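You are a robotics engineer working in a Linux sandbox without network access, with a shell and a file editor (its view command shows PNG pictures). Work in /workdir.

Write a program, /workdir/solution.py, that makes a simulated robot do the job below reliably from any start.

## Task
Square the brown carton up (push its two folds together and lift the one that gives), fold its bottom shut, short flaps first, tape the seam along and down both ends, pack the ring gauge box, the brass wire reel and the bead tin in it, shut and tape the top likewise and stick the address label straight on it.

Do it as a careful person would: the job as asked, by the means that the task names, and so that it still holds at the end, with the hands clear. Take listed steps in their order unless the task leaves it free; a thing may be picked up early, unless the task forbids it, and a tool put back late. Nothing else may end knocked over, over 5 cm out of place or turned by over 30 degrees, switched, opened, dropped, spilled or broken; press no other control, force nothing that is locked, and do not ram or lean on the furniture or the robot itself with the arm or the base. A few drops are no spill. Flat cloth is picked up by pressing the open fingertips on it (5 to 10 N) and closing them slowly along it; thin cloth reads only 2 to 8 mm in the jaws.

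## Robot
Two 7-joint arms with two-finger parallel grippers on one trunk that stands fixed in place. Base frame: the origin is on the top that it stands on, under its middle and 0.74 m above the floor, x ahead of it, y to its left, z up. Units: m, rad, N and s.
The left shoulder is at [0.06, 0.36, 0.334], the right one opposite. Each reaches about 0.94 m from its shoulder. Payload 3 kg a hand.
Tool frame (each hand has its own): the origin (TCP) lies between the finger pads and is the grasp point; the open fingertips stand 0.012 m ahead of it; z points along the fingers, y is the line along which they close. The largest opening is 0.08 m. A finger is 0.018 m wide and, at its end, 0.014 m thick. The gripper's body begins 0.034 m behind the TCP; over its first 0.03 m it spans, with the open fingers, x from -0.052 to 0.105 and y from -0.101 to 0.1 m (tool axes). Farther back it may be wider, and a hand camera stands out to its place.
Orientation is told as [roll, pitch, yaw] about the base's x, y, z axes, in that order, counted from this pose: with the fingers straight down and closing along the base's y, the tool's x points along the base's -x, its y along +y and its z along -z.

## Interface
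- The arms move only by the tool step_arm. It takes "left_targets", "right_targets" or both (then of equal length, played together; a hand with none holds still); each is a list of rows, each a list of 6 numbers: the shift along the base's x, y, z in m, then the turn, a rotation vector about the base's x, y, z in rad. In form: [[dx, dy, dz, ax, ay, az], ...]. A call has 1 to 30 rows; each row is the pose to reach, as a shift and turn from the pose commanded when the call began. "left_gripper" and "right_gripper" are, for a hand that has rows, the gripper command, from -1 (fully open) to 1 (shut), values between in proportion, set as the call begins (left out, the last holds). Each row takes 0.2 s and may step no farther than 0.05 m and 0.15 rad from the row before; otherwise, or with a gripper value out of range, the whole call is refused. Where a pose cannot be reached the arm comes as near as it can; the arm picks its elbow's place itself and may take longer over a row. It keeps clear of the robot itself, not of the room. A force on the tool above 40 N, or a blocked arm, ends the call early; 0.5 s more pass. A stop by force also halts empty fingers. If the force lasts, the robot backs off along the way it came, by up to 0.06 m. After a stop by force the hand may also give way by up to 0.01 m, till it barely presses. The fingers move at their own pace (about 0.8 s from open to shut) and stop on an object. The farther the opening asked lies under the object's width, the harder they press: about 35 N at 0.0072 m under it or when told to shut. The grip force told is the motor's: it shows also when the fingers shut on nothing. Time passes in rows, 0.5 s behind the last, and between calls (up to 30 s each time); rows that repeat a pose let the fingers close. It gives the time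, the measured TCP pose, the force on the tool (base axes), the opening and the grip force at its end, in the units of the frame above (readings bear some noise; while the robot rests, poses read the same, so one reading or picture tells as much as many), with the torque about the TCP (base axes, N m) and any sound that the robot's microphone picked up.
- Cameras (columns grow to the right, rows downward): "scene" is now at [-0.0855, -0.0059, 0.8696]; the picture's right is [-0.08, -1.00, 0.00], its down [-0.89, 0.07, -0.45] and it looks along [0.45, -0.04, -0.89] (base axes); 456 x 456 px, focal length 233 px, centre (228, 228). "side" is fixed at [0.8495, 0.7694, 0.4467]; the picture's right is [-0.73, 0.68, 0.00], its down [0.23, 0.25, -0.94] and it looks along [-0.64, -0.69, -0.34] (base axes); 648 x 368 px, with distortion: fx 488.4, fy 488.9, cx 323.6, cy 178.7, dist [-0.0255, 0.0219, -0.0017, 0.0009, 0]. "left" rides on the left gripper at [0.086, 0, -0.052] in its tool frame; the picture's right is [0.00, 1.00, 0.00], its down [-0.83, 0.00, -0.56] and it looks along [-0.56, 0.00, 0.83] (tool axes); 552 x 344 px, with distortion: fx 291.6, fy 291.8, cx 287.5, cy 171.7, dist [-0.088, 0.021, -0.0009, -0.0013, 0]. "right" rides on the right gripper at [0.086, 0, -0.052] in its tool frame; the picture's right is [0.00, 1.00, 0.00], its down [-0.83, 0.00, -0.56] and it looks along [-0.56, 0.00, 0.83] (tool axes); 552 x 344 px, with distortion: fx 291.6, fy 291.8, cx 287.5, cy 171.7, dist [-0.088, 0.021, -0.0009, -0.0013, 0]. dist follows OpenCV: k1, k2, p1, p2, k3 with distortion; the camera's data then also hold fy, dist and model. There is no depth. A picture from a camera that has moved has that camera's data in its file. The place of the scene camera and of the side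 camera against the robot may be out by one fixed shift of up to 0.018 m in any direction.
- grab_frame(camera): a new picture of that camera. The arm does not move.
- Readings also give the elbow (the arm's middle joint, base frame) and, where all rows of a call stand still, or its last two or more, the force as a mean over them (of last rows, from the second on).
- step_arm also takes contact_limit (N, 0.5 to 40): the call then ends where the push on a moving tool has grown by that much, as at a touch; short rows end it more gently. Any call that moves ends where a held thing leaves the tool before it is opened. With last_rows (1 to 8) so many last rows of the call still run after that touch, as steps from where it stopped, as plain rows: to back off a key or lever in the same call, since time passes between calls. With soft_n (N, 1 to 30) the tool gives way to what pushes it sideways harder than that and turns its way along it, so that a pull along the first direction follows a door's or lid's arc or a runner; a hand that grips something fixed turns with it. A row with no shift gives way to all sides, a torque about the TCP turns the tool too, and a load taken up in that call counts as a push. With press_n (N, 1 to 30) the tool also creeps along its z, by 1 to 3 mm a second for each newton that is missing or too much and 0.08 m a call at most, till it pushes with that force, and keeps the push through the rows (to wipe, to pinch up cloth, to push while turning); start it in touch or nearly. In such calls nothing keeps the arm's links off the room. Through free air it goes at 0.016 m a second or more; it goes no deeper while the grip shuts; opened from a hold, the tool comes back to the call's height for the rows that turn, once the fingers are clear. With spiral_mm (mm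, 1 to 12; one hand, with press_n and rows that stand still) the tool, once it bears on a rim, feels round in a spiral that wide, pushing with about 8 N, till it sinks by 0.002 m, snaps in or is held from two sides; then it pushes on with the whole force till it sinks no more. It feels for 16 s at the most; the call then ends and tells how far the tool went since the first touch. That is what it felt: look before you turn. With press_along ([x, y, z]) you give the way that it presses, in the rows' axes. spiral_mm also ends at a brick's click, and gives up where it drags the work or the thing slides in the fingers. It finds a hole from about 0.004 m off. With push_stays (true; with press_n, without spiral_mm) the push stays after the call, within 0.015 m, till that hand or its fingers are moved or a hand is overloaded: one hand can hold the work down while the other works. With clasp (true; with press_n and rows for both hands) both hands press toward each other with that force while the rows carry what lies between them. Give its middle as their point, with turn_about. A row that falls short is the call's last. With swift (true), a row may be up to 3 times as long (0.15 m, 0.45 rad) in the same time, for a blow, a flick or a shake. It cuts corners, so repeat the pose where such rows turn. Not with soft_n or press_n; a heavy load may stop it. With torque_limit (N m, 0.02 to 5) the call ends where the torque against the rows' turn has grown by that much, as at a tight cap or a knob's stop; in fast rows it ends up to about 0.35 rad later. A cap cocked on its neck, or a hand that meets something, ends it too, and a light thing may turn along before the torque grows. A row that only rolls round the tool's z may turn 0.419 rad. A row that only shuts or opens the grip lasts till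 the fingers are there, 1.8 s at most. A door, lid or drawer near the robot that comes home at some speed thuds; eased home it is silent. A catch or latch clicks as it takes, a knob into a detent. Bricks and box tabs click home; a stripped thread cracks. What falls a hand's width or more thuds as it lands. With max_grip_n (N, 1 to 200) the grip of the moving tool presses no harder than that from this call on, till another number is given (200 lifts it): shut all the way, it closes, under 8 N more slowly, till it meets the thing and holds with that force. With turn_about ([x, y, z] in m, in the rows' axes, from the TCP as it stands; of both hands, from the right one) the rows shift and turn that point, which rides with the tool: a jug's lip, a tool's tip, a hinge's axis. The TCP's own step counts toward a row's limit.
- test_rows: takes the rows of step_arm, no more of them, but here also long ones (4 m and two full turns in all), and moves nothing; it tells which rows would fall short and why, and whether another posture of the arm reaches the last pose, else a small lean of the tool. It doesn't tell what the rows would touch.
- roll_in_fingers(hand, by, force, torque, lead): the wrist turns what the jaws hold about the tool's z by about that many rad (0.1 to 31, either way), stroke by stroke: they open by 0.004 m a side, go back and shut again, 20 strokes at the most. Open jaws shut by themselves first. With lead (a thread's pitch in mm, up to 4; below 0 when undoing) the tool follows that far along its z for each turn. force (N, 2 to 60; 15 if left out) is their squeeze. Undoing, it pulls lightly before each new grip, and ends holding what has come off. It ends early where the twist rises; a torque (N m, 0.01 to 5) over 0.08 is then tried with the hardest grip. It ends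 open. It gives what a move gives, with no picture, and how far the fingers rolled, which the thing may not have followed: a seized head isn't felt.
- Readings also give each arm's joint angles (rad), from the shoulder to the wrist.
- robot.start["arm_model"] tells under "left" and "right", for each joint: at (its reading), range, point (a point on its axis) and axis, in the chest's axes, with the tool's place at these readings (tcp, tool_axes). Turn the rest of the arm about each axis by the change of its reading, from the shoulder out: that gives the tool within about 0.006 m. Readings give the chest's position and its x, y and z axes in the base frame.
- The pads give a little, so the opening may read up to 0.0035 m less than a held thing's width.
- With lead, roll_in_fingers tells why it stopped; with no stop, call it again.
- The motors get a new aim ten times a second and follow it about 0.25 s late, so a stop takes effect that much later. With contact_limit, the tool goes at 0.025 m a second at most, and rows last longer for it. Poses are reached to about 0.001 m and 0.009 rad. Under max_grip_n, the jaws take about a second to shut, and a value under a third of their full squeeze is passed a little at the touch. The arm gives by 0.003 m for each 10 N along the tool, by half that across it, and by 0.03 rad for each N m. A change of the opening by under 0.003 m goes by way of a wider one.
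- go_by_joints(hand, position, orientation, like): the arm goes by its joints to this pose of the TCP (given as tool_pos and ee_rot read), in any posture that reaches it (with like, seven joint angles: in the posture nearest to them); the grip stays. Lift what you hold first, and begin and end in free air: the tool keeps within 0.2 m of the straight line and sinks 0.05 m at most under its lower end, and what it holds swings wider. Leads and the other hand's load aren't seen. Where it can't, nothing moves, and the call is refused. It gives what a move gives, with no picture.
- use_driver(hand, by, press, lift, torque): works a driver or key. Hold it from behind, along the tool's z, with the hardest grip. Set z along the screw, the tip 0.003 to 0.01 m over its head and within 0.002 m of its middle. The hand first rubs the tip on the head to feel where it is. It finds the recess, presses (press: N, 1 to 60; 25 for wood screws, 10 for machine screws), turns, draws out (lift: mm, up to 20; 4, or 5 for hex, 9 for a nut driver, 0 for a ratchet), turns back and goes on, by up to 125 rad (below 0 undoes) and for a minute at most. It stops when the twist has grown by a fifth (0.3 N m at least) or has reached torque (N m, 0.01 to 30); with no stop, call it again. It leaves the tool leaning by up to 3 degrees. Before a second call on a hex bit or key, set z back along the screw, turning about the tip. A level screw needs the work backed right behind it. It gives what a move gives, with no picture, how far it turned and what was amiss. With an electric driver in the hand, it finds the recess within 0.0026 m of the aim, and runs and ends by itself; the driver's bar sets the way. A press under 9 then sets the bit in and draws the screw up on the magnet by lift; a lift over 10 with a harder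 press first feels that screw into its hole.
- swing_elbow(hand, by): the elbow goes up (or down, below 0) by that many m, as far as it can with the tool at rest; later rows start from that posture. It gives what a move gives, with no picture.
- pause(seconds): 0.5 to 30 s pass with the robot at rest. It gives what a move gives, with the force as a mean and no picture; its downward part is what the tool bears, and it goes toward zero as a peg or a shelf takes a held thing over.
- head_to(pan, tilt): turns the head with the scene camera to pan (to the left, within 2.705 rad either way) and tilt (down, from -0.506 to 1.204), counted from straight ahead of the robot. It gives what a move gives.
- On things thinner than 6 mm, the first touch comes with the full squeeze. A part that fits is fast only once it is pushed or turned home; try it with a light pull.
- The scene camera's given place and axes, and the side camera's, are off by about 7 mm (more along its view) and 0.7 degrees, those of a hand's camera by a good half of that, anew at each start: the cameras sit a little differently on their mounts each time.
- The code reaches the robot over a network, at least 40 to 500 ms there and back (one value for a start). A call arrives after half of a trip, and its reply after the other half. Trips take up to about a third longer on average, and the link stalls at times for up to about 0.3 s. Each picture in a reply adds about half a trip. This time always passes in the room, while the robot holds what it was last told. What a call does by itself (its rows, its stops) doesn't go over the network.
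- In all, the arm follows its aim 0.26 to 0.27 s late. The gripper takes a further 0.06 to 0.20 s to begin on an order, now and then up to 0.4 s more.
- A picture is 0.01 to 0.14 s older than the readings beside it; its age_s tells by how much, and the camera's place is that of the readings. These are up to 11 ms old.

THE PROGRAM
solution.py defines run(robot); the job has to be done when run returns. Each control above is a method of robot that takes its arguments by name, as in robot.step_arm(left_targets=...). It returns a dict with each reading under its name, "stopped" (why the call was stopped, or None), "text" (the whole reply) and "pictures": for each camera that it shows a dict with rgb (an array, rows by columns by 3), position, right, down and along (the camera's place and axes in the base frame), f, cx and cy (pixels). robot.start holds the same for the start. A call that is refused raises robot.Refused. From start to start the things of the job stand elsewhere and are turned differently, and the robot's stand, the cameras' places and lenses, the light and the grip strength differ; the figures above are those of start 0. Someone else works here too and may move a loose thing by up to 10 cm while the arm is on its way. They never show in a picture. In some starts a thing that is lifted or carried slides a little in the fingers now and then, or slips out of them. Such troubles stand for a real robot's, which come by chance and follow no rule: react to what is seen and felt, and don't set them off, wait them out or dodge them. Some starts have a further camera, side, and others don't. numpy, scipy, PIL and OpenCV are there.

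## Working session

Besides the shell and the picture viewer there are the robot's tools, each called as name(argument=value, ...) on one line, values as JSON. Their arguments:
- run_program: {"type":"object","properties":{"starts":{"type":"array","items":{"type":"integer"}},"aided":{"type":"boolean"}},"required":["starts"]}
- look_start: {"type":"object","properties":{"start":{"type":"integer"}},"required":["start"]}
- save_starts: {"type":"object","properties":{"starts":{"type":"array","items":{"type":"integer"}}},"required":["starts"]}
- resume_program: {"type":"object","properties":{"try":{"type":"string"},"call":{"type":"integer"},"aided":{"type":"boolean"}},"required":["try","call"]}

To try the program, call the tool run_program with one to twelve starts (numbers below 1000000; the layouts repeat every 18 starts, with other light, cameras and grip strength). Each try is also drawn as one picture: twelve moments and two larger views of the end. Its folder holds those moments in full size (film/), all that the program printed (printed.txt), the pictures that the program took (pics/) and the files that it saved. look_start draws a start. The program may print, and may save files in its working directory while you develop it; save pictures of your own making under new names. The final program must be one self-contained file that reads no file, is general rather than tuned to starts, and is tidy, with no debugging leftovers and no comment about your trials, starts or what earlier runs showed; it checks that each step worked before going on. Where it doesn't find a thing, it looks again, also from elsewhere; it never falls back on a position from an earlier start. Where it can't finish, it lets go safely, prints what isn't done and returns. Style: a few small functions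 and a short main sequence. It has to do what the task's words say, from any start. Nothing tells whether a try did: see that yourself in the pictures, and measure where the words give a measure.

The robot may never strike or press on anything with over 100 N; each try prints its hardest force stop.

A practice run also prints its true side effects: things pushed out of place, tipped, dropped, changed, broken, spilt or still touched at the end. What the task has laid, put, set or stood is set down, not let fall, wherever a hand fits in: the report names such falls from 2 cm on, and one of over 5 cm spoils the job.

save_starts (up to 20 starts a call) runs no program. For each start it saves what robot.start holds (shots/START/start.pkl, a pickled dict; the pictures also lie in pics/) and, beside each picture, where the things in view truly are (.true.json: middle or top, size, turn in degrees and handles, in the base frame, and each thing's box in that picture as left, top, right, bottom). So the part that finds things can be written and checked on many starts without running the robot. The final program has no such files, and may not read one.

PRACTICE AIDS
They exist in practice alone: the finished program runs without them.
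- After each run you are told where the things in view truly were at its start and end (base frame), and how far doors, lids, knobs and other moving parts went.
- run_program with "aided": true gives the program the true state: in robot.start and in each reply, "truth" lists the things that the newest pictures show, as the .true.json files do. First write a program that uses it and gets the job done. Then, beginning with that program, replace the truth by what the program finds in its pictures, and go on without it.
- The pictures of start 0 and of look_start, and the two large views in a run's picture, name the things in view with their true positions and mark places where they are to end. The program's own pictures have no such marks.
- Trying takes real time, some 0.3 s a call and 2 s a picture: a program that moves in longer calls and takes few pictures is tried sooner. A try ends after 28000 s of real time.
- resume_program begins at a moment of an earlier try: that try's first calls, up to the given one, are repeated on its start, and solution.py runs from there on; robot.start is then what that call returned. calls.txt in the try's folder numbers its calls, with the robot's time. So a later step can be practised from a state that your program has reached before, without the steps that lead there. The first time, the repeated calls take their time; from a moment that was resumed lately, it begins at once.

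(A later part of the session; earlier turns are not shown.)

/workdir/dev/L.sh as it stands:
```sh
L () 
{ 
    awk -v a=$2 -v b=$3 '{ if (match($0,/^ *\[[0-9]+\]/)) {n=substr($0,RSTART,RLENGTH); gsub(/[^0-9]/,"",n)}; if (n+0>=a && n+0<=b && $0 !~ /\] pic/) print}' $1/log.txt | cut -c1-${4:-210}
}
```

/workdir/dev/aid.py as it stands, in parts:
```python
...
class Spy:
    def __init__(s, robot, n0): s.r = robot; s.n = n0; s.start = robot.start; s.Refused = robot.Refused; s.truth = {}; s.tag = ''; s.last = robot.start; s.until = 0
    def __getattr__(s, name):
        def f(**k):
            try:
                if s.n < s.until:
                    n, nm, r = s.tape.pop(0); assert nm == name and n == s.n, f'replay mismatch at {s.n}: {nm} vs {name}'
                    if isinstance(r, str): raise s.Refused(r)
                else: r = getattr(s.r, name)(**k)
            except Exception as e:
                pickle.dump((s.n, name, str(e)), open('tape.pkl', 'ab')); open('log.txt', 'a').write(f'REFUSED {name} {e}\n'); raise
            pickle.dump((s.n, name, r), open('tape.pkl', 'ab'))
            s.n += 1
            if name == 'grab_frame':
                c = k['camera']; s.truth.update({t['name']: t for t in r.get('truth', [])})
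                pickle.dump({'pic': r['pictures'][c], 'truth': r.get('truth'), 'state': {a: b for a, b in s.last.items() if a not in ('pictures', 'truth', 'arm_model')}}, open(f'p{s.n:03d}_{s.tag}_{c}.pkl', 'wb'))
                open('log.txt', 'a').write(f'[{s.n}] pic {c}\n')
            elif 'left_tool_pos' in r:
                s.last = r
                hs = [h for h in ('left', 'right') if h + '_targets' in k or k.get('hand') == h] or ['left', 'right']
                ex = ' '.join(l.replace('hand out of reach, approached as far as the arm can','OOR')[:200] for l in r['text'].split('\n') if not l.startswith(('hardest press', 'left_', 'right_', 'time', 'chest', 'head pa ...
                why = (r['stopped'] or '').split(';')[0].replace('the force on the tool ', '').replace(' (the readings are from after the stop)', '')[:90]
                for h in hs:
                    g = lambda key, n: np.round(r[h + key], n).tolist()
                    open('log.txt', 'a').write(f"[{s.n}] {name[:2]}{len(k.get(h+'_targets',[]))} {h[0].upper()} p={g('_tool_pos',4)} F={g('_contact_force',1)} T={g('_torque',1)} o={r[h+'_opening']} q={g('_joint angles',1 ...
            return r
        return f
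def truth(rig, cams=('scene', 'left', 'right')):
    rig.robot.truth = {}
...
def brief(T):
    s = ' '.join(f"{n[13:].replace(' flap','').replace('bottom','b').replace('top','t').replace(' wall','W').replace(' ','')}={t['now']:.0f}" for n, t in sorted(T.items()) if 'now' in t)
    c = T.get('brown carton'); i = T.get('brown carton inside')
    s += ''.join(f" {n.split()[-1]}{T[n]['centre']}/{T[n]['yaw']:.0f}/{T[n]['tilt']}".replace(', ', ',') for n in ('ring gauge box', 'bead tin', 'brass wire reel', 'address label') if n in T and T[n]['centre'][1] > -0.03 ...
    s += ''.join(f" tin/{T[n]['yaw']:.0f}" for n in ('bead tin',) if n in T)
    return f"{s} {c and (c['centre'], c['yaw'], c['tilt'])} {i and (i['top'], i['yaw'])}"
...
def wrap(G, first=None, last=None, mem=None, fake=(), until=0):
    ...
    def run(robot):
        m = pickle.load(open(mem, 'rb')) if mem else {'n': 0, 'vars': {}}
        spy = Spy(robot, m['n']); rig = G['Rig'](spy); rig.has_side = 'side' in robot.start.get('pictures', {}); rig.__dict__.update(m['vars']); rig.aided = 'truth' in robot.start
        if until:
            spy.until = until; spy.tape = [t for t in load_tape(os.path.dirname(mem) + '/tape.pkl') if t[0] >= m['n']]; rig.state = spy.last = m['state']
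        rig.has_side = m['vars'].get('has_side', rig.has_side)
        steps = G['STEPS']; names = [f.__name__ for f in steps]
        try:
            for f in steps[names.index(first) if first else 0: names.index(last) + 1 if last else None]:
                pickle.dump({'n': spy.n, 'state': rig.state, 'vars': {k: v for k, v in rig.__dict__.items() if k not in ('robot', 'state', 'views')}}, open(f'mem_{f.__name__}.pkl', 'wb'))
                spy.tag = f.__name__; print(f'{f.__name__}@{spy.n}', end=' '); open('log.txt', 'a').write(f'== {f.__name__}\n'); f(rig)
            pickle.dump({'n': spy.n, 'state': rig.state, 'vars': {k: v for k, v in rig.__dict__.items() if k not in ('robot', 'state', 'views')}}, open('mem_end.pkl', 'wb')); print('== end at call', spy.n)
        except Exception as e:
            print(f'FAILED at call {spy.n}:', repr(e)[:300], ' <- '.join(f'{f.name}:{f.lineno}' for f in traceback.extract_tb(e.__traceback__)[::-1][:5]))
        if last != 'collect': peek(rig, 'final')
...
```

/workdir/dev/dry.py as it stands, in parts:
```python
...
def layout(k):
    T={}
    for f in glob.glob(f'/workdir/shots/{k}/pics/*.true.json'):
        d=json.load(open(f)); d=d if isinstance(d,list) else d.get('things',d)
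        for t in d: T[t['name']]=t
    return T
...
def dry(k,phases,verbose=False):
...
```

```bash
cd /workdir/runs; . ../dev/L.sh; L 042_start54 40 120 200; cat ../dev/dry.py
```

```text
[40] go0 R p=[0.4798 -0.3602 0.3302] F=[0.1 -0.2 -0.5] T=[0.0 0.0 0.0] o=0.0799 q=[-0.1 -0.4 0.1 2.5 0.0 1.0 -0.0]  
== shut_bottom
-- look_at_carton
[41] st11 L p=[0.4627 0.2474 0.3533] F=[-0.3 0.3 0.2] T=[0.0 -0.0 -0.0] o=0.0801 q=[0.1 0.2 -0.0 1.8 0.4 2.1 -0.2]  
[41] st11 R p=[0.4206 -0.0075 0.3604] F=[0.1 -0.2 -0.5] T=[-0.0 -0.0 0.0] o=0.0799 q=[0.2 0.2 0.2 1.9 0.7 1.7 0.1]  
   fit look_at_carton  [0.3068, 0.137, 0.0] yaw -12.1 shear -1.0 score 0.53
   [44] look_at_carton backb=0 backW=90 frontb=-0 frontt=0 leftb=0 leftt=0 leftW=90 rightb=-0 rightt=-0 rightW=90 tin/-79 ([0.386, 0.121, 0.127], 78.0, 90) ([0.311, 0.138, 0.171], 78.0)
-- fold_short_flaps
[45] st30 L p=[0.3012 0.2101 0.2016] F=[1.5 5.9 4.1] T=[0.1 0.0 0.0] o=0.0 q=[0.2 -0.3 0.1 2.8 0.7 1.2 -0.6]  
[45] st30 R p=[0.2723 0.0726 0.2016] F=[-1.1 -5.9 3.2] T=[-0.2 0.0 0.0] o=0.0001 q=[0.5 -0.0 0.5 2.6 1.4 0.6 -0.1]  
[46] st25 L p=[0.3881 0.2359 0.3006] F=[0.1 -0.5 0.0] T=[-0.0 0.0 -0.0] o=0.0 q=[0.1 -0.2 -0.0 2.5 0.5 1.5 -0.5]  
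[46] st25 R p=[0.341 0.0127 0.2999] F=[0.6 0.1 -0.9] T=[0.0 0.0 0.0] o=0.0001 q=[0.4 -0.3 0.4 2.5 1.1 0.9 0.1]  
   [47] fold_short_flaps backb=0 backW=90 frontb=-0 frontt=1 leftb=62 leftt=0 leftW=90 rightb=62 rightt=-0 rightW=90 tin/-79 ([0.385, 0.119, 0.127], 78.0, 90) ([0.31, 0.135, 0.171], 78.0)
-- fold_long_flaps
[48] st30 L p=[0.4854 0.194 0.3316] F=[-0.6 -0.6 0.0] T=[0.0 -0.0 0.0] o=0.05 q=[0.2 0.1 0.1 1.9 0.1 1.8 -2.6]  
[48] st30 R p=[0.2839 0.1261 0.2913] F=[0.4 -0.3 0.4] T=[0.0 0.0 0.0] o=0.0797 q=[0.2 -0.1 0.9 2.2 0.0 0.8 1.3]  
[49] st4 L p=[0.4845 0.1676 0.322] F=[-0.6 0.3 -0.3] T=[-0.0 0.0 -0.0] o=0.05 q=[0.2 0.2 0.2 1.8 0.1 1.8 -3.0]  
[49] st4 R p=[0.2746 0.1442 0.2849] F=[-0.6 -0.4 -0.9] T=[0.0 -0.0 0.0] o=0.0797 q=[0.3 0.1 0.9 2.2 -0.2 0.9 1.5]  
[50] go0 L p=[0.485 0.1681 0.3221] F=[-0.6 -0.2 0.0] T=[0.0 -0.0 -0.0] o=0.05 q=[-0.7 0.5 1.2 1.8 -0.2 1.8 -2.7]  
[51] st13 L p=[0.4252 0.1679 0.2413] F=[-0.1 0.0 -0.3] T=[0.0 -0.0 -0.0] o=0.05 q=[-0.8 0.4 1.3 2.1 -0.2 1.6 -2.7]  
[51] st13 R p=[0.2748 0.1441 0.1861] F=[0.9 1.0 2.5] T=[0.0 0.0 -0.0] o=0.0791 q=[0.3 0.3 0.9 2.2 -0.5 0.8 1.7]  
[52] st15 L p=[0.3647 0.1799 0.2325] F=[1.9 -1.4 7.3] T=[-0.2 0.1 0.1] o=0.0501 q=[-1.4 0.4 1.9 2.4 -0.2 1.4 -2.7]  
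[53] st6 R p=[0.2585 0.0749 0.277] F=[-0.1 -0.6 0.1] T=[-0.0 0.0 0.0] o=0.0798 q=[0.2 -0.2 0.9 2.4 0.1 0.9 1.3]  
[54] st15 R p=[0.1701 0.0759 0.2973] F=[-1.1 0.3 0.2] T=[-0.0 -0.0 -0.0] o=0.0164 q=[0.7 -0.4 0.5 2.5 0.5 0.8 -0.5]  
[55] go0 R p=[0.171 0.076 0.2963] F=[1.1 -1.0 -0.1] T=[-0.0 -0.0 0.0] o=0.0164 q=[0.7 -0.4 0.6 2.5 0.6 0.9 -0.5]  
[56] st11 L p=[0.3465 0.1843 0.1994] F=[-0.1 -0.4 7.1] T=[-0.1 0.0 -0.0] o=0.0505 q=[-1.4 0.4 1.8 2.5 -0.2 1.3 -2.7]  
[57] st8 L p=[0.3478 0.184 0.193] F=[0.3 2.0 23.2] T=[0.0 -0.0 -0.0] o=0.0502 q=[-1.3 0.4 1.8 2.5 -0.2 1.2 -2.7]  
[58] st30 R p=[0.2525 0.0712 0.2086] F=[-3.8 -2.8 3.9] T=[-0.1 -0.1 -0.1] o=0.0158 q=[0.5 -0.1 0.6 2.6 0.3 0.5 -0.4]  
[59] st6 R p=[0.2905 0.0641 0.1984] F=[-2.4 1.2 2.6] T=[0.0 0.1 0.0] o=0.0164 q=[0.5 -0.0 0.6 2.6 0.2 0.5 -0.4]  
[60] st8 R p=[0.2914 0.0637 0.1914] F=[-5.4 -4.2 21.1] T=[-0.2 0.1 -0.0] o=0.0165 q=[0.5 -0.0 0.6 2.6 0.1 0.4 -0.4]  
[61] st3 L p=[0.3782 0.2154 0.273] F=[-0.5 0.4 0.2] T=[0.0 -0.0 0.0] o=0.0502 q=[-1.5 0.5 2.0 2.4 -0.2 1.5 -2.6]  
   [62] fold_long_flaps backb=90 backt=0 backW=93 frontb=90 frontt=4 leftb=90 leftt=0 leftW=87 rightb=90 rightW=87 tin/-79 ([0.38, 0.121, 0.126], 80.0, 90) ([0.305, 0.134, 0.171], 80.0)
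-- fetch_gun
[63] st16 L p=[0.4997 0.3996 0.3592] F=[0.2 0.0 0.3] T=[-0.0 -0.0 0.0] o=0.08 q=[-2.0 0.3 2.0 2.1 -0.2 1.6 -1.4]  
[64] st15 L p=[0.4798 0.3604 0.3299] F=[-0.6 0.5 0.2] T=[0.0 -0.0 -0.0] o=0.08 q=[-2.3 0.5 2.4 2.5 -0.4 1.1 0.3]  
[65] go0 L p=[0.4798 0.3597 0.3301] F=[0.3 -0.4 -0.7] T=[-0.0 0.0 0.0] o=0.08 q=[-0.1 -0.4 0.1 2.5 0.0 1.0 -0.0]  
[66] st8 L p=[0.3093 0.5828 0.3016] F=[0.3 -0.2 -0.6] T=[-0.0 -0.0 0.0] o=0.08 q=[-0.3 -0.1 -0.3 2.3 -0.3 1.7 -0.5]  
   fit glance tape gun [0.0654, 0.5569, 0.029] yaw 9.7 shear -0.0 score 0.83
[68] st8 L p=[0.2708 0.5655 0.0663] F=[-0.8 -0.5 0.1] T=[-0.0 -0.0 0.0] o=0.08 q=[-0.4 0.1 -0.3 2.8 -0.3 0.7 -0.2]  
[69] st3 L p=[0.2525 0.5641 0.0284] F=[0.6 -0.2 0.3] T=[0.0 -0.0 0.0] o=0.08 q=[-0.4 0.2 -0.3 2.8 -0.3 0.5 -0.2]  
[70] st5 L p=[0.2525 0.5639 0.0286] F=[-0.2 -1.3 0.9] T=[-0.1 -0.2 0.0] o=0.0218 q=[-0.4 0.2 -0.3 2.8 -0.3 0.5 -0.2]  
[71] st11 L p=[0.5498 0.4988 0.22] F=[-0.3 -0.3 -3.8] T=[0.0 -0.3 -0.0] o=0.0218 q=[-0.2 0.3 -0.1 2.0 -0.1 1.3 -0.6]  
[72] go0 L p=[0.5504 0.5007 0.2202] F=[-0.8 -1.2 -4.0] T=[-0.0 -0.3 -0.0] o=0.0218 q=[-1.2 0.5 1.0 2.0 -0.4 1.4 -0.3]  
   [73] fetch_gun backb=90 backt=-0 backW=93 frontb=90 frontt=4 leftb=90 leftt=0 leftW=87 rightb=90 tin/-79 ([0.381, 0.121, 0.126], 80.0, 90) ([0.305, 0.134, 0.171], 80.0)
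-- tape_seam
[74] st24 L p=[0.4573 0.4326 0.343] F=[0.3 -1.2 -3.8] T=[-0.1 0.1 -0.0] o=0.0218 q=[-1.5 0.8 1.7 2.0 -0.6 2.0 -2.6]  
[75] st13 L p=[0.3654 0.4062 0.2494] F=[0.4 0.3 -4.1] T=[0.1 0.0 0.0] o=0.0218 q=[-1.4 1.2 1.5 2.1 -0.4 2.2 -3.0]  
[76] st18 L p=[0.3607 0.387 0.2492] F=[-0.1 1.7 -3.9] T=[0.2 -0.0 -0.0] o=0.0218 q=[-1.4 1.2 1.5 2.1 -0.4 2.2 -2.9] stopped in row 12 (left hand): changed by as much as was asked 
[77] st17 L p=[0.3584 0.3799 0.3082] F=[1.3 7.0 -4.9] T=[1.0 -0.2 0.1] o=0.0221 q=[-1.4 1.1 1.6 2.1 -0.3 2.3 -2.9]  heard: rip rip
[78] st13 L p=[0.3568 0.3709 0.324] F=[0.7 -0.2 -3.6] T=[0.1 0.0 0.0] o=0.0216 q=[-1.4 1.1 1.6 2.1 -0.2 2.3 -2.8]  
[79] st6 L p=[0.3562 0.371 0.3172] F=[-0.1 0.4 1.3] T=[-0.5 0.2 -0.0] o=0.0216 q=[-1.4 1.1 1.6 2.1 -0.2 2.3 -2.9]  heard: rip
[80] st30 L p=[0.3368 0.2727 0.3397] F=[0.6 1.5 8.6] T=[-1.0 0.3 0.0] o=0.0239 q=[-1.3 0.9 1.7 2.2 -0.1 2.1 -2.6]  heard: rip rip rip rip
[81] st7 L p=[0.3336 0.2585 0.3476] F=[-0.3 1.5 7.2] T=[-0.8 0.3 -0.0] o=0.0238 q=[-1.3 0.9 1.7 2.2 -0.1 2.1 -2.5]  heard: rip
-- hold_back_flap
[82] st16 R p=[0.2642 0.0409 0.2363] F=[-0.5 -0.7 0.0] T=[0.0 -0.0 0.0] o=0.0799 q=[0.3 -0.2 0.8 2.5 0.2 0.8 1.1]  
[83] go0 R p=[0.2662 0.0432 0.2396] F=[0.6 -0.7 0.3] T=[0.0 -0.0 0.0] o=0.0799 q=[-0.1 -0.4 1.1 2.5 0.4 0.9 1.0]  
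[84] st5 R p=[0.2387 0.1192 0.1992] F=[0.3 0.5 0.4] T=[-0.0 -0.0 -0.0] o=0.0799 q=[-0.4 -0.6 1.7 2.4 0.2 0.7 1.4]  
[85] st10 R p=[0.2388 0.1191 0.1932] F=[-1.5 -5.5 20.3] T=[-0.1 0.1 0.0] o=0.0798 q=[-0.4 -0.6 1.8 2.4 0.2 0.7 1.4]  
[86] st30 L p=[0.3075 0.1387 0.3746] F=[0.7 -0.2 7.1] T=[-0.3 0.1 0.0] o=0.0226 q=[-0.9 0.7 1.6 2.1 0.1 2.1 -2.2]  heard: rip rip
[87] st16 L p=[0.2939 0.0745 0.3722] F=[-0.9 0.2 -0.1] T=[0.0 -0.0 0.0] o=0.0218 q=[-0.6 0.6 1.5 2.0 0.1 2.1 -1.9]  heard: rip
[88] st30 L p=[0.2681 -0.0437 0.3454] F=[0.6 -0.5 -0.7] T=[0.0 -0.0 -0.0] o=0.0218 q=[0.0 0.8 1.1 1.6 0.2 2.1 -1.4]  heard: rip rip rip
[89] st15 L p=[0.2558 -0.0997 0.3209] F=[0.8 0.3 -4.4] T=[-0.3 0.0 -0.0] o=0.0218 q=[0.3 0.9 1.0 1.4 0.2 2.2 -1.2]  heard: rip
[90] st12 L p=[0.2527 -0.1161 0.3066] F=[-0.7 -0.4 -3.4] T=[-0.3 0.0 0.0] o=0.0218 q=[0.3 1.0 1.0 1.3 0.2 2.2 -1.2]  
[91] st19 L p=[0.2564 -0.0994 0.2469] F=[-2.0 -6.7 -3.4] T=[-1.1 0.2 0.0] o=0.0219 q=[0.3 1.0 1.0 1.4 0.1 2.1 -1.3]  heard: rip rip
[92] st23 L p=[0.2685 -0.0396 0.2965] F=[-1.2 -6.5 1.8] T=[-0.6 0.1 0.0] o=0.022 q=[-0.1 0.8 1.2 1.8 0.1 1.9 -1.8]  
[93] st3 L p=[0.2638 -0.0675 0.294] F=[-0.4 -0.5 -4.2] T=[-0.2 0.1 -0.0] o=0.022 q=[-0.0 0.9 1.2 1.7 0.1 1.9 -1.7]  
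[94] st17 L p=[0.4555 0.3654 0.4042] F=[0.2 0.1 -3.7] T=[-0.1 0.0 0.0] o=0.022 q=[-1.0 0.9 1.6 1.6 -0.3 2.6 -2.5]  heard: snap
   [95] tape_seam backb=90 backt=3 backW=93 frontb=90 leftb=90 leftt=0 leftW=87 rightb=90 rightW=87 tin/-79 ([0.376, 0.124, 0.127], 81.0, 90) ([0.3, 0.137, 0.171], 81.0)
[96] st13 R p=[0.4476 -0.1525 0.3252] F=[-0.6 -0.5 -0.4] T=[0.0 0.0 -0.0] o=0.0799 q=[-0.3 -0.4 0.8 2.4 0.3 1.1 0.4]  
-- return_gun
[97] st28 L p=[0.5449 0.4957 0.2293] F=[0.2 -0.5 -4.0] T=[-0.1 -0.3 0.0] o=0.022 q=[-1.3 0.6 1.3 2.0 -0.6 1.5 -0.4]  
[98] st3 L p=[0.5502 0.4989 0.219] F=[-0.1 0.9 -4.5] T=[0.0 -0.3 -0.0] o=0.022 q=[-1.3 0.6 1.2 2.0 -0.6 1.5 -0.2]  
[99] go0 L p=[0.5499 0.5002 0.2197] F=[0.0 0.8 -4.5] T=[0.0 -0.3 -0.0] o=0.022 q=[0.0 0.3 -0.3 2.0 -0.0 1.3 -0.6]  
[100] st10 L p=[0.2526 0.5631 0.0375] F=[-0.7 -0.2 -4.0] T=[0.1 -0.2 0.0] o=0.022 q=[-0.2 0.2 -0.5 2.8 -0.2 0.5 -0.3]  
[101] st8 L p=[0.2527 0.563 0.0292] F=[-1.5 0.4 -3.7] T=[0.1 -0.2 0.0] o=0.022 q=[-0.2 0.3 -0.5 2.8 -0.2 0.5 -0.3] stopped in row 7 (left hand): changed by as much as was asked 
[102] st5 L p=[0.2528 0.563 0.0291] F=[-0.2 0.9 -0.5] T=[0.0 -0.0 0.0] o=0.0795 q=[-0.2 0.3 -0.5 2.8 -0.2 0.5 -0.3]  
[103] st6 L p=[0.3529 0.5627 0.1892] F=[0.0 -0.6 0.2] T=[0.0 0.0 -0.0] o=0.0795 q=[-0.1 -0.1 -0.5 2.6 -0.2 1.1 -0.2]  
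[104] st7 L p=[0.4798 0.3601 0.3297] F=[0.6 0.3 0.0] T=[0.0 -0.0 0.0] o=0.0795 q=[0.2 -0.4 -0.1 2.5 -0.1 1.0 0.0]  
[104] st7 R p=[0.4809 -0.3611 0.3294] F=[0.5 0.4 0.7] T=[0.0 -0.0 0.0] o=0.0799 q=[-0.4 -0.4 0.4 2.5 0.2 1.1 -0.2]  
[105] go0 R p=[0.4799 -0.3599 0.3299] F=[0.0 0.5 0.5] T=[-0.0 0.0 0.0] o=0.0799 q=[-0.1 -0.4 0.1 2.5 0.0 1.0 -0.0]  
== turn_over
-- look_at_carton
[106] st11 L p=[0.4584 0.2505 0.3537] F=[0.7 0.3 0.8] T=[0.0 0.0 -0.0] o=0.0795 q=[0.2 0.2 -0.2 1.8 0.4 2.2 -0.2]  
[106] st11 R p=[0.4165 -0.0053 0.3607] F=[0.3 -0.1 -0.2] T=[0.0 -0.0 0.0] o=0.0799 q=[0.2 0.2 0.3 1.9 0.7 1.7 0.1]  
   fit look_at_carton  [0.3005, 0.135, 0.0] yaw -9.9 shear -2.7 score 0.42
   [109] look_at_carton backb=90 backW=93 frontb=90 frontt=0 leftb=90 leftt=0 leftW=87 rightb=90 rightt=-0 rightW=87 tin/-79 ([0.376, 0.123, 0.127], 81.0, 90) ([0.3, 0.135, 0.171], 81.0)
[110] st11 L p=[0.4807 0.3593 0.3295] F=[-0.2 0.4 0.3] T=[0.0 -0.0 -0.0] o=0.0795 q=[0.2 -0.4 -0.2 2.5 -0.1 1.1 0.1]  
[110] st11 R p=[0.4807 -0.361 0.3308] F=[-0.2 0.3 0.0] T=[-0.0 -0.0 -0.0] o=0.0799 q=[-0.1 -0.4 0.0 2.5 0.0 1.0 -0.0]  
-- lay_down
[111] st25 L p=[0.5055 0.273 0.266] F=[-0.8 -0.4 -0.1] T=[0.0 0.0 0.0] o=0.0396 q=[0.0 0.9 -0.0 1.3 0.5 2.7 -1.0]  
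[111] st25 R p=[0.4473 -0.0621 0.2648] F=[0.2 0.4 -1.3] T=[-0.0 0.0 0.0] o=0.04 q=[0.0 0.7 0.3 1.8 1.0 2.2 -0.8]  
[112] go0 L p=[0.4822 0.2559 0.1656] F=[-0.2 -0.6 0.1] T=[0.0 0.0 -0.0] o=0.0396 q=[-0.3 1.1 0.4 1.4 0.4 2.5 -0.8]  
[113] go0 R p=[0.4308 -0.0392 0.1663] F=[-1.4 0.0 0.3] T=[-0.0 -0.0 0.0] o=0.04 q=[0.5 0.9 -0.2 1.7 1.2 2.3 -1.0]  
[114] st7 L p=[0.3804 0.2581 0.1264] F=[-0.1 -0.1 0.0] T=[-0.0 0.0 0.0] o=0.0396 q=[-0.4 1.0 0.4 1.8 0.2 2.2 -1.0]  
[114] st7 R p=[0.3328 -0.0082 0.1262] F=[1.2 0.5 4.4] T=[-0.1 -0.2 0.0] o=0.04 q=[0.6 0.9 -0.2 1.9 1.2 2.2 -1.2]  
[115] st1 L p=[0.3789 0.2489 0.1256] F=[1.1 0.6 0.6] T=[0.0 -0.0 -0.0] o=0.0396 q=[-0.3 1.0 0.4 1.8 0.3 2.2 -1.0]  
[115] st1 R p=[0.3365 0.0009 0.1259] F=[-0.9 0.3 0.5] T=[0.1 0.0 0.0] o=0.04 q=[0.6 0.9 -0.2 1.9 1.2 2.2 -1.2]  
[116] st8 L p=[0.379 0.2444 0.1257] F=[1.0 10.5 1.1] T=[0.1 0.0 -0.1] o=0.0395 q=[-0.3 1.0 0.4 1.8 0.3 2.2 -1.0]  
[116] st8 R p=[0.3384 0.0059 0.1263] F=[-1.7 -8.7 0.9] T=[0.2 -0.0 0.0] o=0.0402 q=[0.6 0.9 -0.2 1.9 1.2 2.2 -1.1]  
[117] st30 L p=[0.3031 0.2594 0.1616] F=[2.8 11.1 -1.3] T=[0.2 -0.0 0.0] o=0.0397 q=[-0.4 -0.4 0.6 2.9 0.7 1.1 -2.0]  
[117] st30 R p=[0.252 0.0234 0.1603] F=[-2.9 -10.4 -0.6] T=[-0.1 0.0 0.0] o=0.0402 q=[1.1 -0.1 -0.0 2.7 1.0 0.5 -1.2]  
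[118] st1 L p=[0.2959 0.2619 0.1456] F=[2.3 9.7 -1.0] T=[0.1 -0.0 0.0] o=0.0397 q=[-0.4 -0.4 0.7 2.9 0.7 1.0 -2.0]  
[118] st1 R p=[0.2457 0.0257 0.1464] F=[-2.3 -9.3 -0.6] T=[-0.0 0.0 0.1] o=0.0402 q=[1.1 -0.0 0.0 2.7 1.1 0.5 -1.2]  
[119] st5 L p=[0.2964 0.2609 0.1395] F=[1.8 7.5 1.8] T=[0.0 -0.1 0.1] o=0.0393 q=[-0.4 -0.3 0.7 2.9 0.7 1.0 -2.0]  
[119] st5 R p=[0.2461 0.0244 0.1392] F=[-2.6 -7.7 0.3] T=[-0.0 -0.0 0.1] o=0.0402 q=[1.1 0.0 0.0 2.7 1.2 0.4 -1.3]  
[120] st1 L p=[0.3001 0.2796 0.1363] F=[0.1 -1.0 -0.2] T=[0.0 0.0 0.0] o=0.0396 q=[-0.4 -0.3 0.6 2.9 0.6 1.0 -2.1]  
[120] st1 R p=[0.2415 0.0078 0.1376] F=[0.8 -0.3 -0.4] T=[0.0 -0.0 0.0] o=0.04 q=[1.1 -0.0 0.0 2.7 1.2 0.4 -1.3]  
"""kinematic dry run: dry.py edge phase[,phase] [gunx guny gunyaw]"""
import sys,glob,traceback,numpy as np
from kin import *
G={}; exec(compile(''.join(open(f).read() for f in sorted(glob.glob('/workdir/src/*.py'))),'src','exec'),G)
at,rz=G['at'],G['rz']
class Fake:
    Refused=RuntimeError
    def __init__(s): s.q={h:np.array(G['PARK_JOINTS']) for h in ('left','right')}; s.o={'left':.08,'right':.08}; s.verbose=False; s.rec=[]; s.start=s.state()
    def state(s,stop=None):
        d={'stopped':stop,'text':''}
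        for h in s.q:
            p,R=fk(h,s.q[h]); d.update({h+'_tool_pos':p,h+'_ee_rot':Rot.from_matrix(R@DOWN).as_euler('xyz'),h+'_contact_force':np.zeros(3),h+'_torque':np.zeros(3),h+'_opening':s.o[h],h+'_joint angles':s.q[h]})
        return d
    def where(s):
        f=[f for f in traceback.extract_stack() if f.filename=='src' and f.name not in ('call','move','go','grip','posture','park','roll')]; return f'{f[-1].name}:{f[-1].lineno}'
    def step_arm(s,**k):
        Q={}
        for h in s.q:
            if h+'_gripper' in k: s.o[h]=0.04*(1-k[h+'_gripper']) or (0.047 if s.where().startswith('pick') else 0)
            if h+'_targets' in k:
                p,R=fk(h,s.q[h]); rows=np.array(k[h+'_targets']); Q[h]=track(h,s.q[h],[(p+r[:3],Rot.from_rotvec(r[3:]).as_matrix()@R) for r in rows],step=0.03)
        n=len(rows); s.rec.append((s.where(),{h:[fk(h,q) for q in Q[h]] for h in Q},{h:Q.get(h,[s.q[h]]*n) for h in s.q},dict(s.o))); idx=sorted(set(range(0,n,3))|{n-1}); out=[]
        for h in Q:
            m=min((margin(q),int(np.argmin(np.minimum(q-LO,HI-q)))+1) for q in Q[h]); g=min(selfgap(h,Q[h][i]) for i in idx); s.q[h]=Q[h][-1]
            if s.verbose or m[0]<0.04 or (g[0]<0.005 and g[2]!='table'): out.append(f'{h[0].upper()} m={m[0]:.2f}(j{m[1]}) gap={g[0]:.3f} {g[1]}-{g[2]} q={np.round(s.q[h],1).tolist()}')
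        gg=min(gap(*[caps(h,Q[h][i] if h in Q else s.q[h],s.o[h]) for h in s.q]) for i in idx)
        if gg[0]<0.0: out.append('ARMS %.3f %s-%s'%gg)
        gl=min(gap(*[{k:v for k,v in caps(h,Q[h][i] if h in Q else s.q[h],s.o[h]).items() if k[0]=='l'} for h in s.q]) for i in idx)
        if gl[0]<0.035: out.append('LINKS %.3f %s-%s'%gl)
        for h in Q:
            sv=min(np.linalg.svd(jac(Q[h][i])[2]*np.array([1,1,1,.3,.3,.3])[:,None])[1][-1] for i in idx)
            if sv<0.035: out.append(f'{h[0].upper()} SING {sv:.3f} q={np.round(s.q[h],1).tolist()}')
        if out: print(s.where(),' | '.join(out).replace(', ',' '))
        return s.state('as was asked' if 'contact_limit' in k and s.where()[:4] not in ('pick','stow') else None)
    def go_by_joints(s,hand,position,orientation,like):
        s.rec.append((s.where(),hand,(np.array(position),Rot.from_euler('xyz',orientation).as_matrix()@DOWN),s.q[hand])); S=family(hand,*s.rec[-1][2],ds=0.1)
        if not S: print(s.where(),'UNREACHABLE'); return s.state()
        q=min(S,key=lambda q:np.linalg.norm(q-like))
        if s.verbose or (q[1]*s.q[hand][1]<0 and abs(q[0]-s.q[hand][0])>0.8 and like is not G['PARK_JOINTS'] and 'park' not in ''.join(f.name for f in traceback.extract_stack())): print(s.where(),hand,'posture',np.round(s.q[hand],1),'->',np.round(q,1))
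        s.q[hand]=q; return s.state()
    def pause(s,**k): return s.state()
import json
def layout(k):
    T={}
    for f in glob.glob(f'/workdir/shots/{k}/pics/*.true.json'):
        d=json.load(open(f)); d=d if isinstance(d,list) else d.get('things',d)
        for t in d: T[t['name']]=t
    return T
EDGE={11:.372,12:.372,16:.372,13:.322}
GUN={0:(0.0675,0.559,10),2:(0.062,0.641,-10),6:(0.016,0.56,10),11:(0.037,0.641,-9.5),12:(0.016,0.56,10),16:(0.037,0.641,-9.5),13:(-0.04,0.595,1)}
def dry(k,phases,verbose=False):
    f=Fake(); f.verbose=verbose; rig=G['Rig'](f); T=layout(k); fr=lambda n:at(*T[n]['centre'])@rz(T[n]['yaw'])
    G['Rig'].view=lambda s,h:None
    g=GUN.get(k,GUN[0]); known={'tape gun':at(*g[:2],.029)@rz(g[2]),'address label':fr('address label')@rz(-90),**{n:fr(n) for n in G['ITEMS']}}
    known['tray']=at(*np.mean([known[n][:3,3] for n in G['ITEMS']],axis=0)); c=T.get('brown carton',{'centre':[.25,.135],'yaw':90})
    known['flat carton']=at(*c['centre'][:2])@rz(c['yaw']-90)@at(0,-.105); rig.things=dict(known); rig.packed=set()
    def glance(rig,view,name,reach=0):
        if name!='flat carton': rig.things[name]=known[name]
        return True
    G.update(require=lambda c,m:None,glance=glance,fit=lambda v,m,guess,*a:(guess,1.0),tape_share=lambda *a:1.0)
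    G['settle'](rig,at(EDGE.get(k,.422))); rig.box=rig.spot
    for p in phases: print('==',k,p); G[p](rig)
    if '-o' in sys.argv: optimise(f.rec)
    return f
def optimise(rec):
    for i,(w,h,pose,q_in) in enumerate(rec):
        if not isinstance(h,str) or np.allclose(pose[0],[.48,.36*(1 if h=='left' else -1),.33]): continue
        o='left' if h=='right' else 'right'; S=[]; O=[]
        for r in rec[i+1:]:
            if isinstance(r[1],str):
                if r[1]==h: break
                continue
            if r[0].startswith('park') or (h in r[1] and np.allclose(r[1][h][-1][0],[.48,.36*(1 if h=='left' else -1),.33],atol=.002)): break
            n=len(r[2][h])
            for j in sorted(set(range(2,n,4))|{n-1}): S.append(fk(h,r[2][h][j])); O.append((caps(o,r[2][o][j],r[3][o]),r[3][h]))
        res=[]
        for q0 in [q_in]+family(h,*pose,ds=0.3):
            if q0 is not q_in and (abs(q0[0])>1.9 or abs(q0[2])>1.9): continue
            Q=track(h,q0,S,step=0.05); m=min(margin(q) for q in [q0]+Q)
            if m<-0.1 and q0 is not q_in: continue
            g=min(selfgap(h,q) for q in Q); a=min(gap({k:v for k,v in caps(h,q,op).items() if k[0]=='l'},c) for q,(c,op) in zip(Q,O))
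            sv=min(np.linalg.svd(jac(q)[2]*np.array([1,1,1,.3,.3,.3])[:,None])[1][-1] for q in Q)
            res.append((5*min(sv,.06)+min(m,.3)+5*min(g[0] if g[2]!='table' else .04,.04)+5*min(a[0],.05)-.025*np.linalg.norm(q0-q_in),m,g,a,q0,sv))
        f=lambda r:('m=%.2f sv=%.3f'%(r[1],r[5])+' s=%.3f %s-%s'%r[2]+' a=%.3f %s-%s '%r[3]+str(np.round(r[4],1).tolist())).replace(', ',' ')
        print('OPT',w,h[0],'IN',f(res[0]),'BEST',f(max(res,key=lambda t:t[0])))
if __name__=='__main__':
    for e in sys.argv[1].split(','): dry(int(e),sys.argv[2].split(','),verbose='-v' in sys.argv)
```

```bash
cd /workdir/runs; for d in 041_* 042_*; do echo $d; awk '/^== shut_bottom/{p=1} /^== turn_over/{p=0} p' $d/log.txt | awk '/^-- fold_long/{q=1} /^-- fetch/{q=0} q' | grep -E 'st1[1-7] L' | sed -E 's/ o=.*//' | tail -2 | tr '\n' ' '; echo; awk '/^== shut_bottom/{p=1} /^== turn_over/{p=0} p' $d/log.txt | grep -E '\] (fold_short|fold_long)' | sed -E 's/.*(backb=[-0-9]+).*(frontt=[-0-9]+).*\) (\(.*\))$/\1 \2 \3/' | tr '\n' ' '; echo; done
```

```text
041_start36
[52] st15 L p=[0.3644 0.1685 0.2333] F=[3.5 -1.0 5.0] T=[-0.1 0.1 0.0] [56] st11 L p=[0.3456 0.1728 0.1999] F=[1.3 -0.4 8.5] T=[-0.1 -0.0 -0.0] 
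backb=0 frontt=0 ([0.31, 0.13, 0.171], 77.0) backb=90 frontt=2 ([0.301, 0.13, 0.171], 79.0) 
041_start38
[52] st15 L p=[0.3655 0.1656 0.2328] F=[2.5 -1.5 6.6] T=[0.0 0.1 -0.0] [56] st11 L p=[0.3464 0.1696 0.1993] F=[0.3 -1.3 5.1] T=[0.0 -0.1 0.0] 
backb=-0 frontt=0 ([0.311, 0.136, 0.171], 77.0) backb=90 frontt=4 ([0.311, 0.142, 0.171], 78.0) 
041_start42
[64] st15 L p=[0.3637 0.1655 0.2335] F=[2.7 -0.5 4.9] T=[-0.1 0.1 0.1] [68] st11 L p=[0.3456 0.1693 0.1982] F=[0.4 -0.8 7.6] T=[-0.2 0.0 -0.0] 
backb=0 frontt=0 ([0.308, 0.131, 0.171], 79.0) backb=90 frontt=4 ([0.306, 0.13, 0.171], 80.0) 
041_start45


041_start47
[58] st15 L p=[0.3363 0.1644 0.233] F=[3.0 -0.4 6.5] T=[-0.1 0.0 0.0] [62] st11 L p=[0.3172 0.1687 0.199] F=[0.7 -1.9 7.0] T=[-0.0 0.0 -0.1] 
backb=0 frontt=0 ([0.281, 0.128, 0.171], 78.0) backb=90 frontt=4 ([0.278, 0.129, 0.171], 79.0) 
041_start48


041_start49
[52] st15 L p=[0.2896 0.1679 0.2329] F=[2.7 0.8 6.1] T=[-0.2 0.1 0.0] [56] st11 L p=[0.2693 0.1723 0.1989] F=[-0.1 -0.3 5.7] T=[-0.2 0.0 0.0] 
backb=0 frontt=0 ([0.238, 0.138, 0.171], 78.0) backb=90 frontt=4 ([0.231, 0.135, 0.171], 81.0) 
041_start52
[52] st15 L p=[0.3353 0.166 0.2331] F=[2.0 -0.6 5.5] T=[-0.1 0.1 0.1] [56] st11 L p=[0.3177 0.1686 0.2007] F=[-0.9 -2.7 7.9] T=[-0.1 0.0 -0.0] 
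backb=0 frontt=1 ([0.283, 0.129, 0.171], 77.0) backb=90 frontt=3 ([0.271, 0.128, 0.171], 79.0) 
042_start54
[52] st15 L p=[0.3647 0.1799 0.2325] F=[1.9 -1.4 7.3] T=[-0.2 0.1 0.1] [56] st11 L p=[0.3465 0.1843 0.1994] F=[-0.1 -0.4 7.1] T=[-0.1 0.0 -0.0] 
backb=0 frontt=1 ([0.31, 0.135, 0.171], 78.0) backb=90 frontt=4 ([0.305, 0.134, 0.171], 80.0) 
042_start55
[53] st15 L p=[0.3635 0.1783 0.2333] F=[2.7 -0.5 6.2] T=[-0.2 0.1 0.1] [57] st11 L p=[0.3447 0.1822 0.1985] F=[0.6 -3.0 6.9] T=[-0.1 0.0 0.0] 
backb=-0 frontt=0 ([0.306, 0.13, 0.171], 78.0) backb=90 frontt=5 ([0.304, 0.131, 0.171], 80.0) 
042_start56
[52] st15 L p=[0.3648 0.1786 0.2329] F=[1.5 -0.9 7.7] T=[-0.2 0.1 0.1] [56] st11 L p=[0.3469 0.182 0.2001] F=[0.9 -3.4 8.5] T=[-0.2 -0.0 0.0] 
backb=0 frontt=1 ([0.311, 0.134, 0.171], 78.0) backb=90 frontt=2 ([0.3, 0.135, 0.171], 81.0) 
042_start60
[52] st15 L p=[0.366 0.1832 0.2326] F=[2.7 -1.2 5.9] T=[-0.2 0.1 0.1] [56] st11 L p=[0.3463 0.1857 0.1994] F=[1.1 -1.6 7.4] T=[-0.0 -0.0 -0.1] 
backb=0 frontt=0 ([0.311, 0.136, 0.171], 78.0) backb=90 frontt=3 ([0.304, 0.136, 0.171], 80.0) 
042_start63


042_start65
[58] st15 L p=[0.3421 0.1771 0.2335] F=[3.1 0.5 7.0] T=[-0.2 0.1 0.1] [62] st11 L p=[0.3242 0.1808 0.2034] F=[3.4 -0.4 18.0] T=[-0.5 0.4 0.0] 
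backb=0 frontt=0 ([0.282, 0.13, 0.171], 78.0) backb=54 frontt=-11 ([0.255, 0.131, 0.17], 81.0) 
042_start66
[52] st15 L p=[0.3387 0.1778 0.2318] F=[1.9 -1.8 7.0] T=[-0.2 0.1 0.1] [56] st11 L p=[0.3195 0.1821 0.199] F=[2.3 -0.8 9.1] T=[-0.2 0.0 0.1] 
backb=0 frontt=1 ([0.286, 0.138, 0.171], 78.0) backb=90 frontt=2 ([0.272, 0.138, 0.171], 82.0) 
042_start67
[58] st15 L p=[0.2916 0.1701 0.233] F=[1.5 -1.3 6.2] T=[-0.1 0.1 0.1] [62] st11 L p=[0.2736 0.1769 0.2002] F=[-0.6 -2.1 6.8] T=[-0.1 0.0 -0.0] 
backb=0 frontt=0 ([0.233, 0.121, 0.171], 77.0) backb=90 frontt=4 ([0.229, 0.115, 0.171], 79.0) 
```

```bash
cd /workdir/dev; python - <<'E'
import dry
for k in range(18):
    T=dry.layout(k); print(k,{n.split()[-1]:(t['centre'][:2],round(t['yaw'])) for n,t in T.items() if 'centre' in t and 'flap' not in n and 'wall' not in n})
E
```

```text
0 {'box': ([0.359, -0.137], -79), 'reel': ([0.268, -0.113], -79), 'tin': ([0.284, -0.197], -79), 'label': ([0.08, -0.13], 90)}
1 {'box': ([0.325, -0.152], -4), 'reel': ([0.277, -0.234], -4), 'tin': ([0.363, -0.24], -4), 'label': ([0.08, -0.13], 90)}
2 {'box': ([0.299, -0.213], -76), 'reel': ([0.206, -0.193], -76), 'tin': ([0.227, -0.276], -76), 'label': ([0.08, -0.13], 90)}
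3 {'box': ([0.057, 0.128], 179), 'reel': ([0.101, 0.212], 179), 'tin': ([0.015, 0.214], 179), 'label': ([0.27, 0.08], -90), 'leaflet': ([0.516, -0.26], -90), 'feeder': ([0.296, 0.08], -90)}
4 {'carton': ([0.083, -0.171], -103), 'box': ([0.086, 0.197], 1), 'reel': ([0.046, 0.11], 1), 'tin': ([0.132, 0.113], 1), 'label': ([0.25, 0.057], -105), 'leaflet': ([0.513, -0.234], -82), 'feeder': ([0.275, 0.05], -105), 'gun': ([0.145, -0.546], -3)}
5 {'carton': ([0.06, 0.162], 151), 'box': ([0.315, 0.031], 31), 'reel': ([0.322, -0.064], 31), 'tin': ([0.396, -0.02], 31), 'label': ([0.16, -0.09], 104), 'tray': ([0.338, -0.008], 31)}
6 {'carton': ([0.287, 0.174], 94), 'box': ([0.271, -0.22], -117), 'reel': ([0.215, -0.144], -117), 'tin': ([0.176, -0.22], -117), 'label': ([0.044, -0.146], 91), 'tray': ([0.231, -0.199], -117)}
7 {'carton': ([0.254, 0.135], 90), 'box': ([0.279, -0.278], -148), 'reel': ([0.27, -0.184], -148), 'tin': ([0.197, -0.229], -148), 'label': ([0.08, -0.13], 90)}
8 {'box': ([0.19, -0.198], 77), 'reel': ([0.264, -0.258], 77), 'tin': ([0.283, -0.174], 77), 'label': ([0.08, -0.13], 90)}
9 {'carton': ([0.299, 0.159], 104), 'box': ([0.231, -0.128], 85), 'reel': ([0.312, -0.177], 85), 'tin': ([0.319, -0.091], 85), 'label': ([0.079, -0.166], 108)}
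10 {'box': ([0.249, -0.198], 119), 'reel': ([0.343, -0.193], 119), 'tin': ([0.302, -0.118], 119), 'label': ([0.08, -0.13], 90)}
11 {'carton': ([0.156, 0.158], 60), 'box': ([0.204, -0.205], 148), 'reel': ([0.285, -0.156], 148), 'tin': ([0.212, -0.11], 148), 'label': ([0.04, -0.133], 83), 'tray': ([0.228, -0.167], 148)}
12 {'box': ([0.215, -0.108], 2), 'reel': ([0.176, -0.194], 2), 'tin': ([0.261, -0.192], 2), 'label': ([0.038, -0.181], 84), 'tray': ([0.216, -0.153], 2)}
13 {'carton': ([0.153, 0.143], 96), 'box': ([0.213, -0.097], -18), 'reel': ([0.147, -0.165], -18), 'tin': ([0.228, -0.192], -18), 'label': ([0.008, -0.171], 67)}
14 {'box': ([0.238, -0.187], 60), 'reel': ([0.29, -0.266], 60), 'tin': ([0.334, -0.192], 60), 'label': ([0.08, -0.13], 90)}
15 {'carton': ([0.21, 0.103], 90), 'box': ([0.209, -0.179], 77), 'reel': ([0.283, -0.239], 77), 'tin': ([0.302, -0.155], 77), 'label': ([0.08, -0.13], 90)}
16 {'carton': ([0.204, 0.135], 90), 'box': ([0.304, -0.124], -107), 'reel': ([0.235, -0.059], -107), 'tin': ([0.21, -0.141], -107), 'label': ([0.03, -0.13], 90)}
17 {'box': ([0.249, -0.134], 85), 'reel': ([0.33, -0.184], 85), 'tin': ([0.338, -0.098], 85), 'label': ([0.08, -0.13], 90)}
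```

```bash
cd /workdir; cp -r src /tmp/src_042; python - <<'E'
import re
p='/workdir/dev/aid.py'; s=open(p).read()
s=s.replace("""                    open('log.txt', 'a').write(f"[{s.n}] {name[:2]}""","""                    open('log.txt', 'a').write(f"[{s.n}] {name[:2]}""")
s=s.replace("""            return r
        return f
def truth""","""                if s.trace and any(fr.name in s.trace for fr in traceback.extract_stack()):
                    s.truth = {}; s.grab_frame(camera='scene'); open('log.txt', 'a').write(f'      {brief(s.truth)}\\n')
            return r
        return f
def truth""")
s=s.replace("s.until = 0\n","s.until = 0; s.trace = ()\n",1)
s=s.replace("rig.aided = 'truth' in robot.start\n","rig.aided = 'truth' in robot.start; spy.trace = [x[4:] for x in fake]\n")
open(p,'w').write(s)
E
grep -n "trace" dev/aid.py | cut -c1-160; sed -n 1,60p dev/kin.py
```

```text
2:import numpy as np, pickle, json, traceback, cv2, os, time
5:    def __init__(s, robot, n0): s.r = robot; s.n = n0; s.start = robot.start; s.Refused = robot.Refused; s.truth = {}; s.tag = ''; s.last = robot.start; s.unt
29:                if s.trace and any(fr.name in s.trace for fr in traceback.extract_stack()):
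75:        spy = Spy(robot, m['n']); rig = G['Rig'](spy); rig.has_side = 'side' in robot.start.get('pictures', {}); rig.__dict__.update(m['vars']); rig.aided = 
86:            print(f'FAILED at call {spy.n}:', repr(e)[:300], ' <- '.join(f'{f.name}:{f.lineno}' for f in traceback.extract_tb(e.__traceback__)[::-1][:5]))
"""Own kinematic + capsule model of the (mirror symmetric) two-arm robot. Everything is computed for the RIGHT arm; left by mirroring."""
import numpy as np
from lib import *
LO = np.array([-2.862, -1.728, -2.862, 0.105, -2.862, -0.576, -3.648]); HI = np.array([2.862, 1.728, 2.862, 3.037, 2.862, 3.124, 2.077])
M = np.diag([1., -1., 1.])
def Rz(a): c, s = np.cos(a), np.sin(a); return np.array([[c, -s, 0], [s, c, 0], [0, 0, 1]])
def Ry(a): c, s = np.cos(a), np.sin(a); return np.array([[c, 0, s], [0, 1, 0], [-s, 0, c]])
def chain(q):
    S = V(0.06, -0.36, 0.334)
    R1 = Rz(q[0]); R2 = R1 @ Ry(q[1]); R3 = R2 @ Rz(q[2]); E = S + R3 @ V(0.0825, 0, 0.316)
    R4 = R3 @ Ry(q[3]); W = E + R4 @ V(-0.0825, 0, 0.384); R5 = R4 @ Rz(q[4]); R6 = R5 @ Ry(q[5])
    F = W + R6 @ V(-0.088, 0, 0); R7 = R6 @ Rz(q[6]); T = F + R7 @ V(0, 0, 0.207)
    pts = [S, S, S, E, W, W, F]; ax = [Z, R1[:, 1], R2[:, 2], R3[:, 1], R4[:, 2], R5[:, 1], R6[:, 2]]
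    return T, R7, np.array(pts), np.array(ax), (R1, R2, R3, R4, R5, R6, R7)
def mir(h, p, R): return (p, R) if h == 'right' else (M @ p, M @ R @ M)
def fk(h, q):
    T, R, *_ = chain(q); return mir(h, T, R)
def jac(q):
    T, R, P, A, _ = chain(q); return T, R, np.vstack([np.cross(A, T - P).T, A.T])
def swivel_ik(h, p, R, n=72):
    """all analytic solutions over q7 samples"""
    p, R = mir(h, np.asarray(p, float), R); out = []; S = V(0.06, -0.36, 0.334)
    a, b = np.hypot(.0825, .316), np.hypot(.0825, .384); off = np.arctan2(.0825, .316) + np.arctan2(.0825, .384)
    for q7 in np.linspace(LO[6], HI[6], n):
        R6 = R @ Rz(-q7); W = p - 0.207 * R[:, 2] + 0.088 * R6[:, 0]; d = np.linalg.norm(W - S)
        c = (d * d - a * a - b * b) / (2 * a * b)
        if abs(c) > 1: continue
        q4 = np.arccos(c) + off
        if q4 > HI[3]: continue
        w4 = Ry(-q4) @ V(.0825, 0, .316) + V(-.0825, 0, .384); w6 = R6.T @ (W - S)
        # Rz(-q5) w4 = Ry(q6) w6
        s5 = -w6[1] / w4[0]
        if abs(s5) > 1: continue
        for q5 in (np.arcsin(s5), np.pi - np.arcsin(s5)):
            q5 = (q5 + np.pi) % (2 * np.pi) - np.pi
            w5 = Rz(-q5) @ w4; q6 = np.arctan2(w5[0], w5[2]) - np.arctan2(w6[0], w6[2]); q6 = (q6 + 1) % (2 * np.pi) - 1
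            R3 = R6 @ Ry(-q6) @ Rz(-q5) @ Ry(-q4)
            for sg in (1, -1):
                q2 = sg * np.arccos(np.clip(R3[2, 2], -1, 1)); q1 = np.arctan2(sg * R3[1, 2], sg * R3[0, 2]); q3 = np.arctan2(sg * R3[2, 1], -sg * R3[2, 0])
                q = np.array([q1, q2, q3, q4, q5, q6, q7])
                if (q >= LO).all() and (q <= HI).all(): out.append(q)
    return out
def caps(h, q, opening=0.08):
    T, R, P, A, (R1, R2, R3, R4, R5, R6, R7) = chain(q); S, E, W, F = P[0], P[3], P[4], P[6]
    c = {'base': (V(.06, -.36, .0), V(.06, -.36, .10), .095), 'l1': (V(.06, -.36, .14), S, .065), 'l2': (S - .06 * A[1], S + .06 * A[1], .062),
         'l3': (S + .07 * A[2], S + .24 * A[2], .062), 'l4': (E - .06 * A[3], E + .06 * A[3], .06), 'l5': (W - .31 * A[4], W - .21 * A[4], .06),
         'l5b': (W - .2 * A[4] - .08 * A[5], W - .08 * A[5], .04), 'l6': (W - .07 * A[5], W + .01 * A[5], .055), 'l7': (F - .04 * A[6], F + .08 * A[6], .048),
         'l7b': (F + .082 * A[6], F + .082 * A[6] + .06 * R7[:, 0], .03),
         'hand': (T + R @ V(0, -.075, -.065), T + R @ V(0, .075, -.065), .032), 'cam': (T + R @ V(.03, 0, -.085), T + R @ V(.09, 0, -.055), .018),
         'box': (T + R @ V(-.04, 0, -.085), T + R @ V(-.04, 0, -.055), .018)}
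    for s in (1, -1): c[f'f{s}'] = (T + R @ V(0, s * (opening / 2 + .007), .004), T + R @ V(0, s * (opening / 2 + .013), -.034), .008)
    if h == 'left': c = {k: (M @ a, M @ b, r) for k, (a, b, r) in c.items()}
    return c
def segdist(a, b, c, d):
    u, v, w = b - a, d - c, a - c; A, B, C, D, E = u @ u, u @ v, v @ v, u @ w, v @ w; den = A * C - B * B
    s = min(1, max(0, (B * E - C * D) / den)) if den > 1e-12 else 0
    t = min(1, max(0, (B * s + E) / C)); s = min(1, max(0, (B * t - D) / A))
    return np.linalg.norm(w + s * u - t * v)
POLE = {'pole': (V(0, 0, 0), V(-0.09, 0, 0.85), .025), 'plate': (V(-.06, 0, .085), V(.06, 0, .085), .035), 'foot': (V(0, 0, 0), V(0, 0, .03), .05)}
def gap(c1, c2):
```

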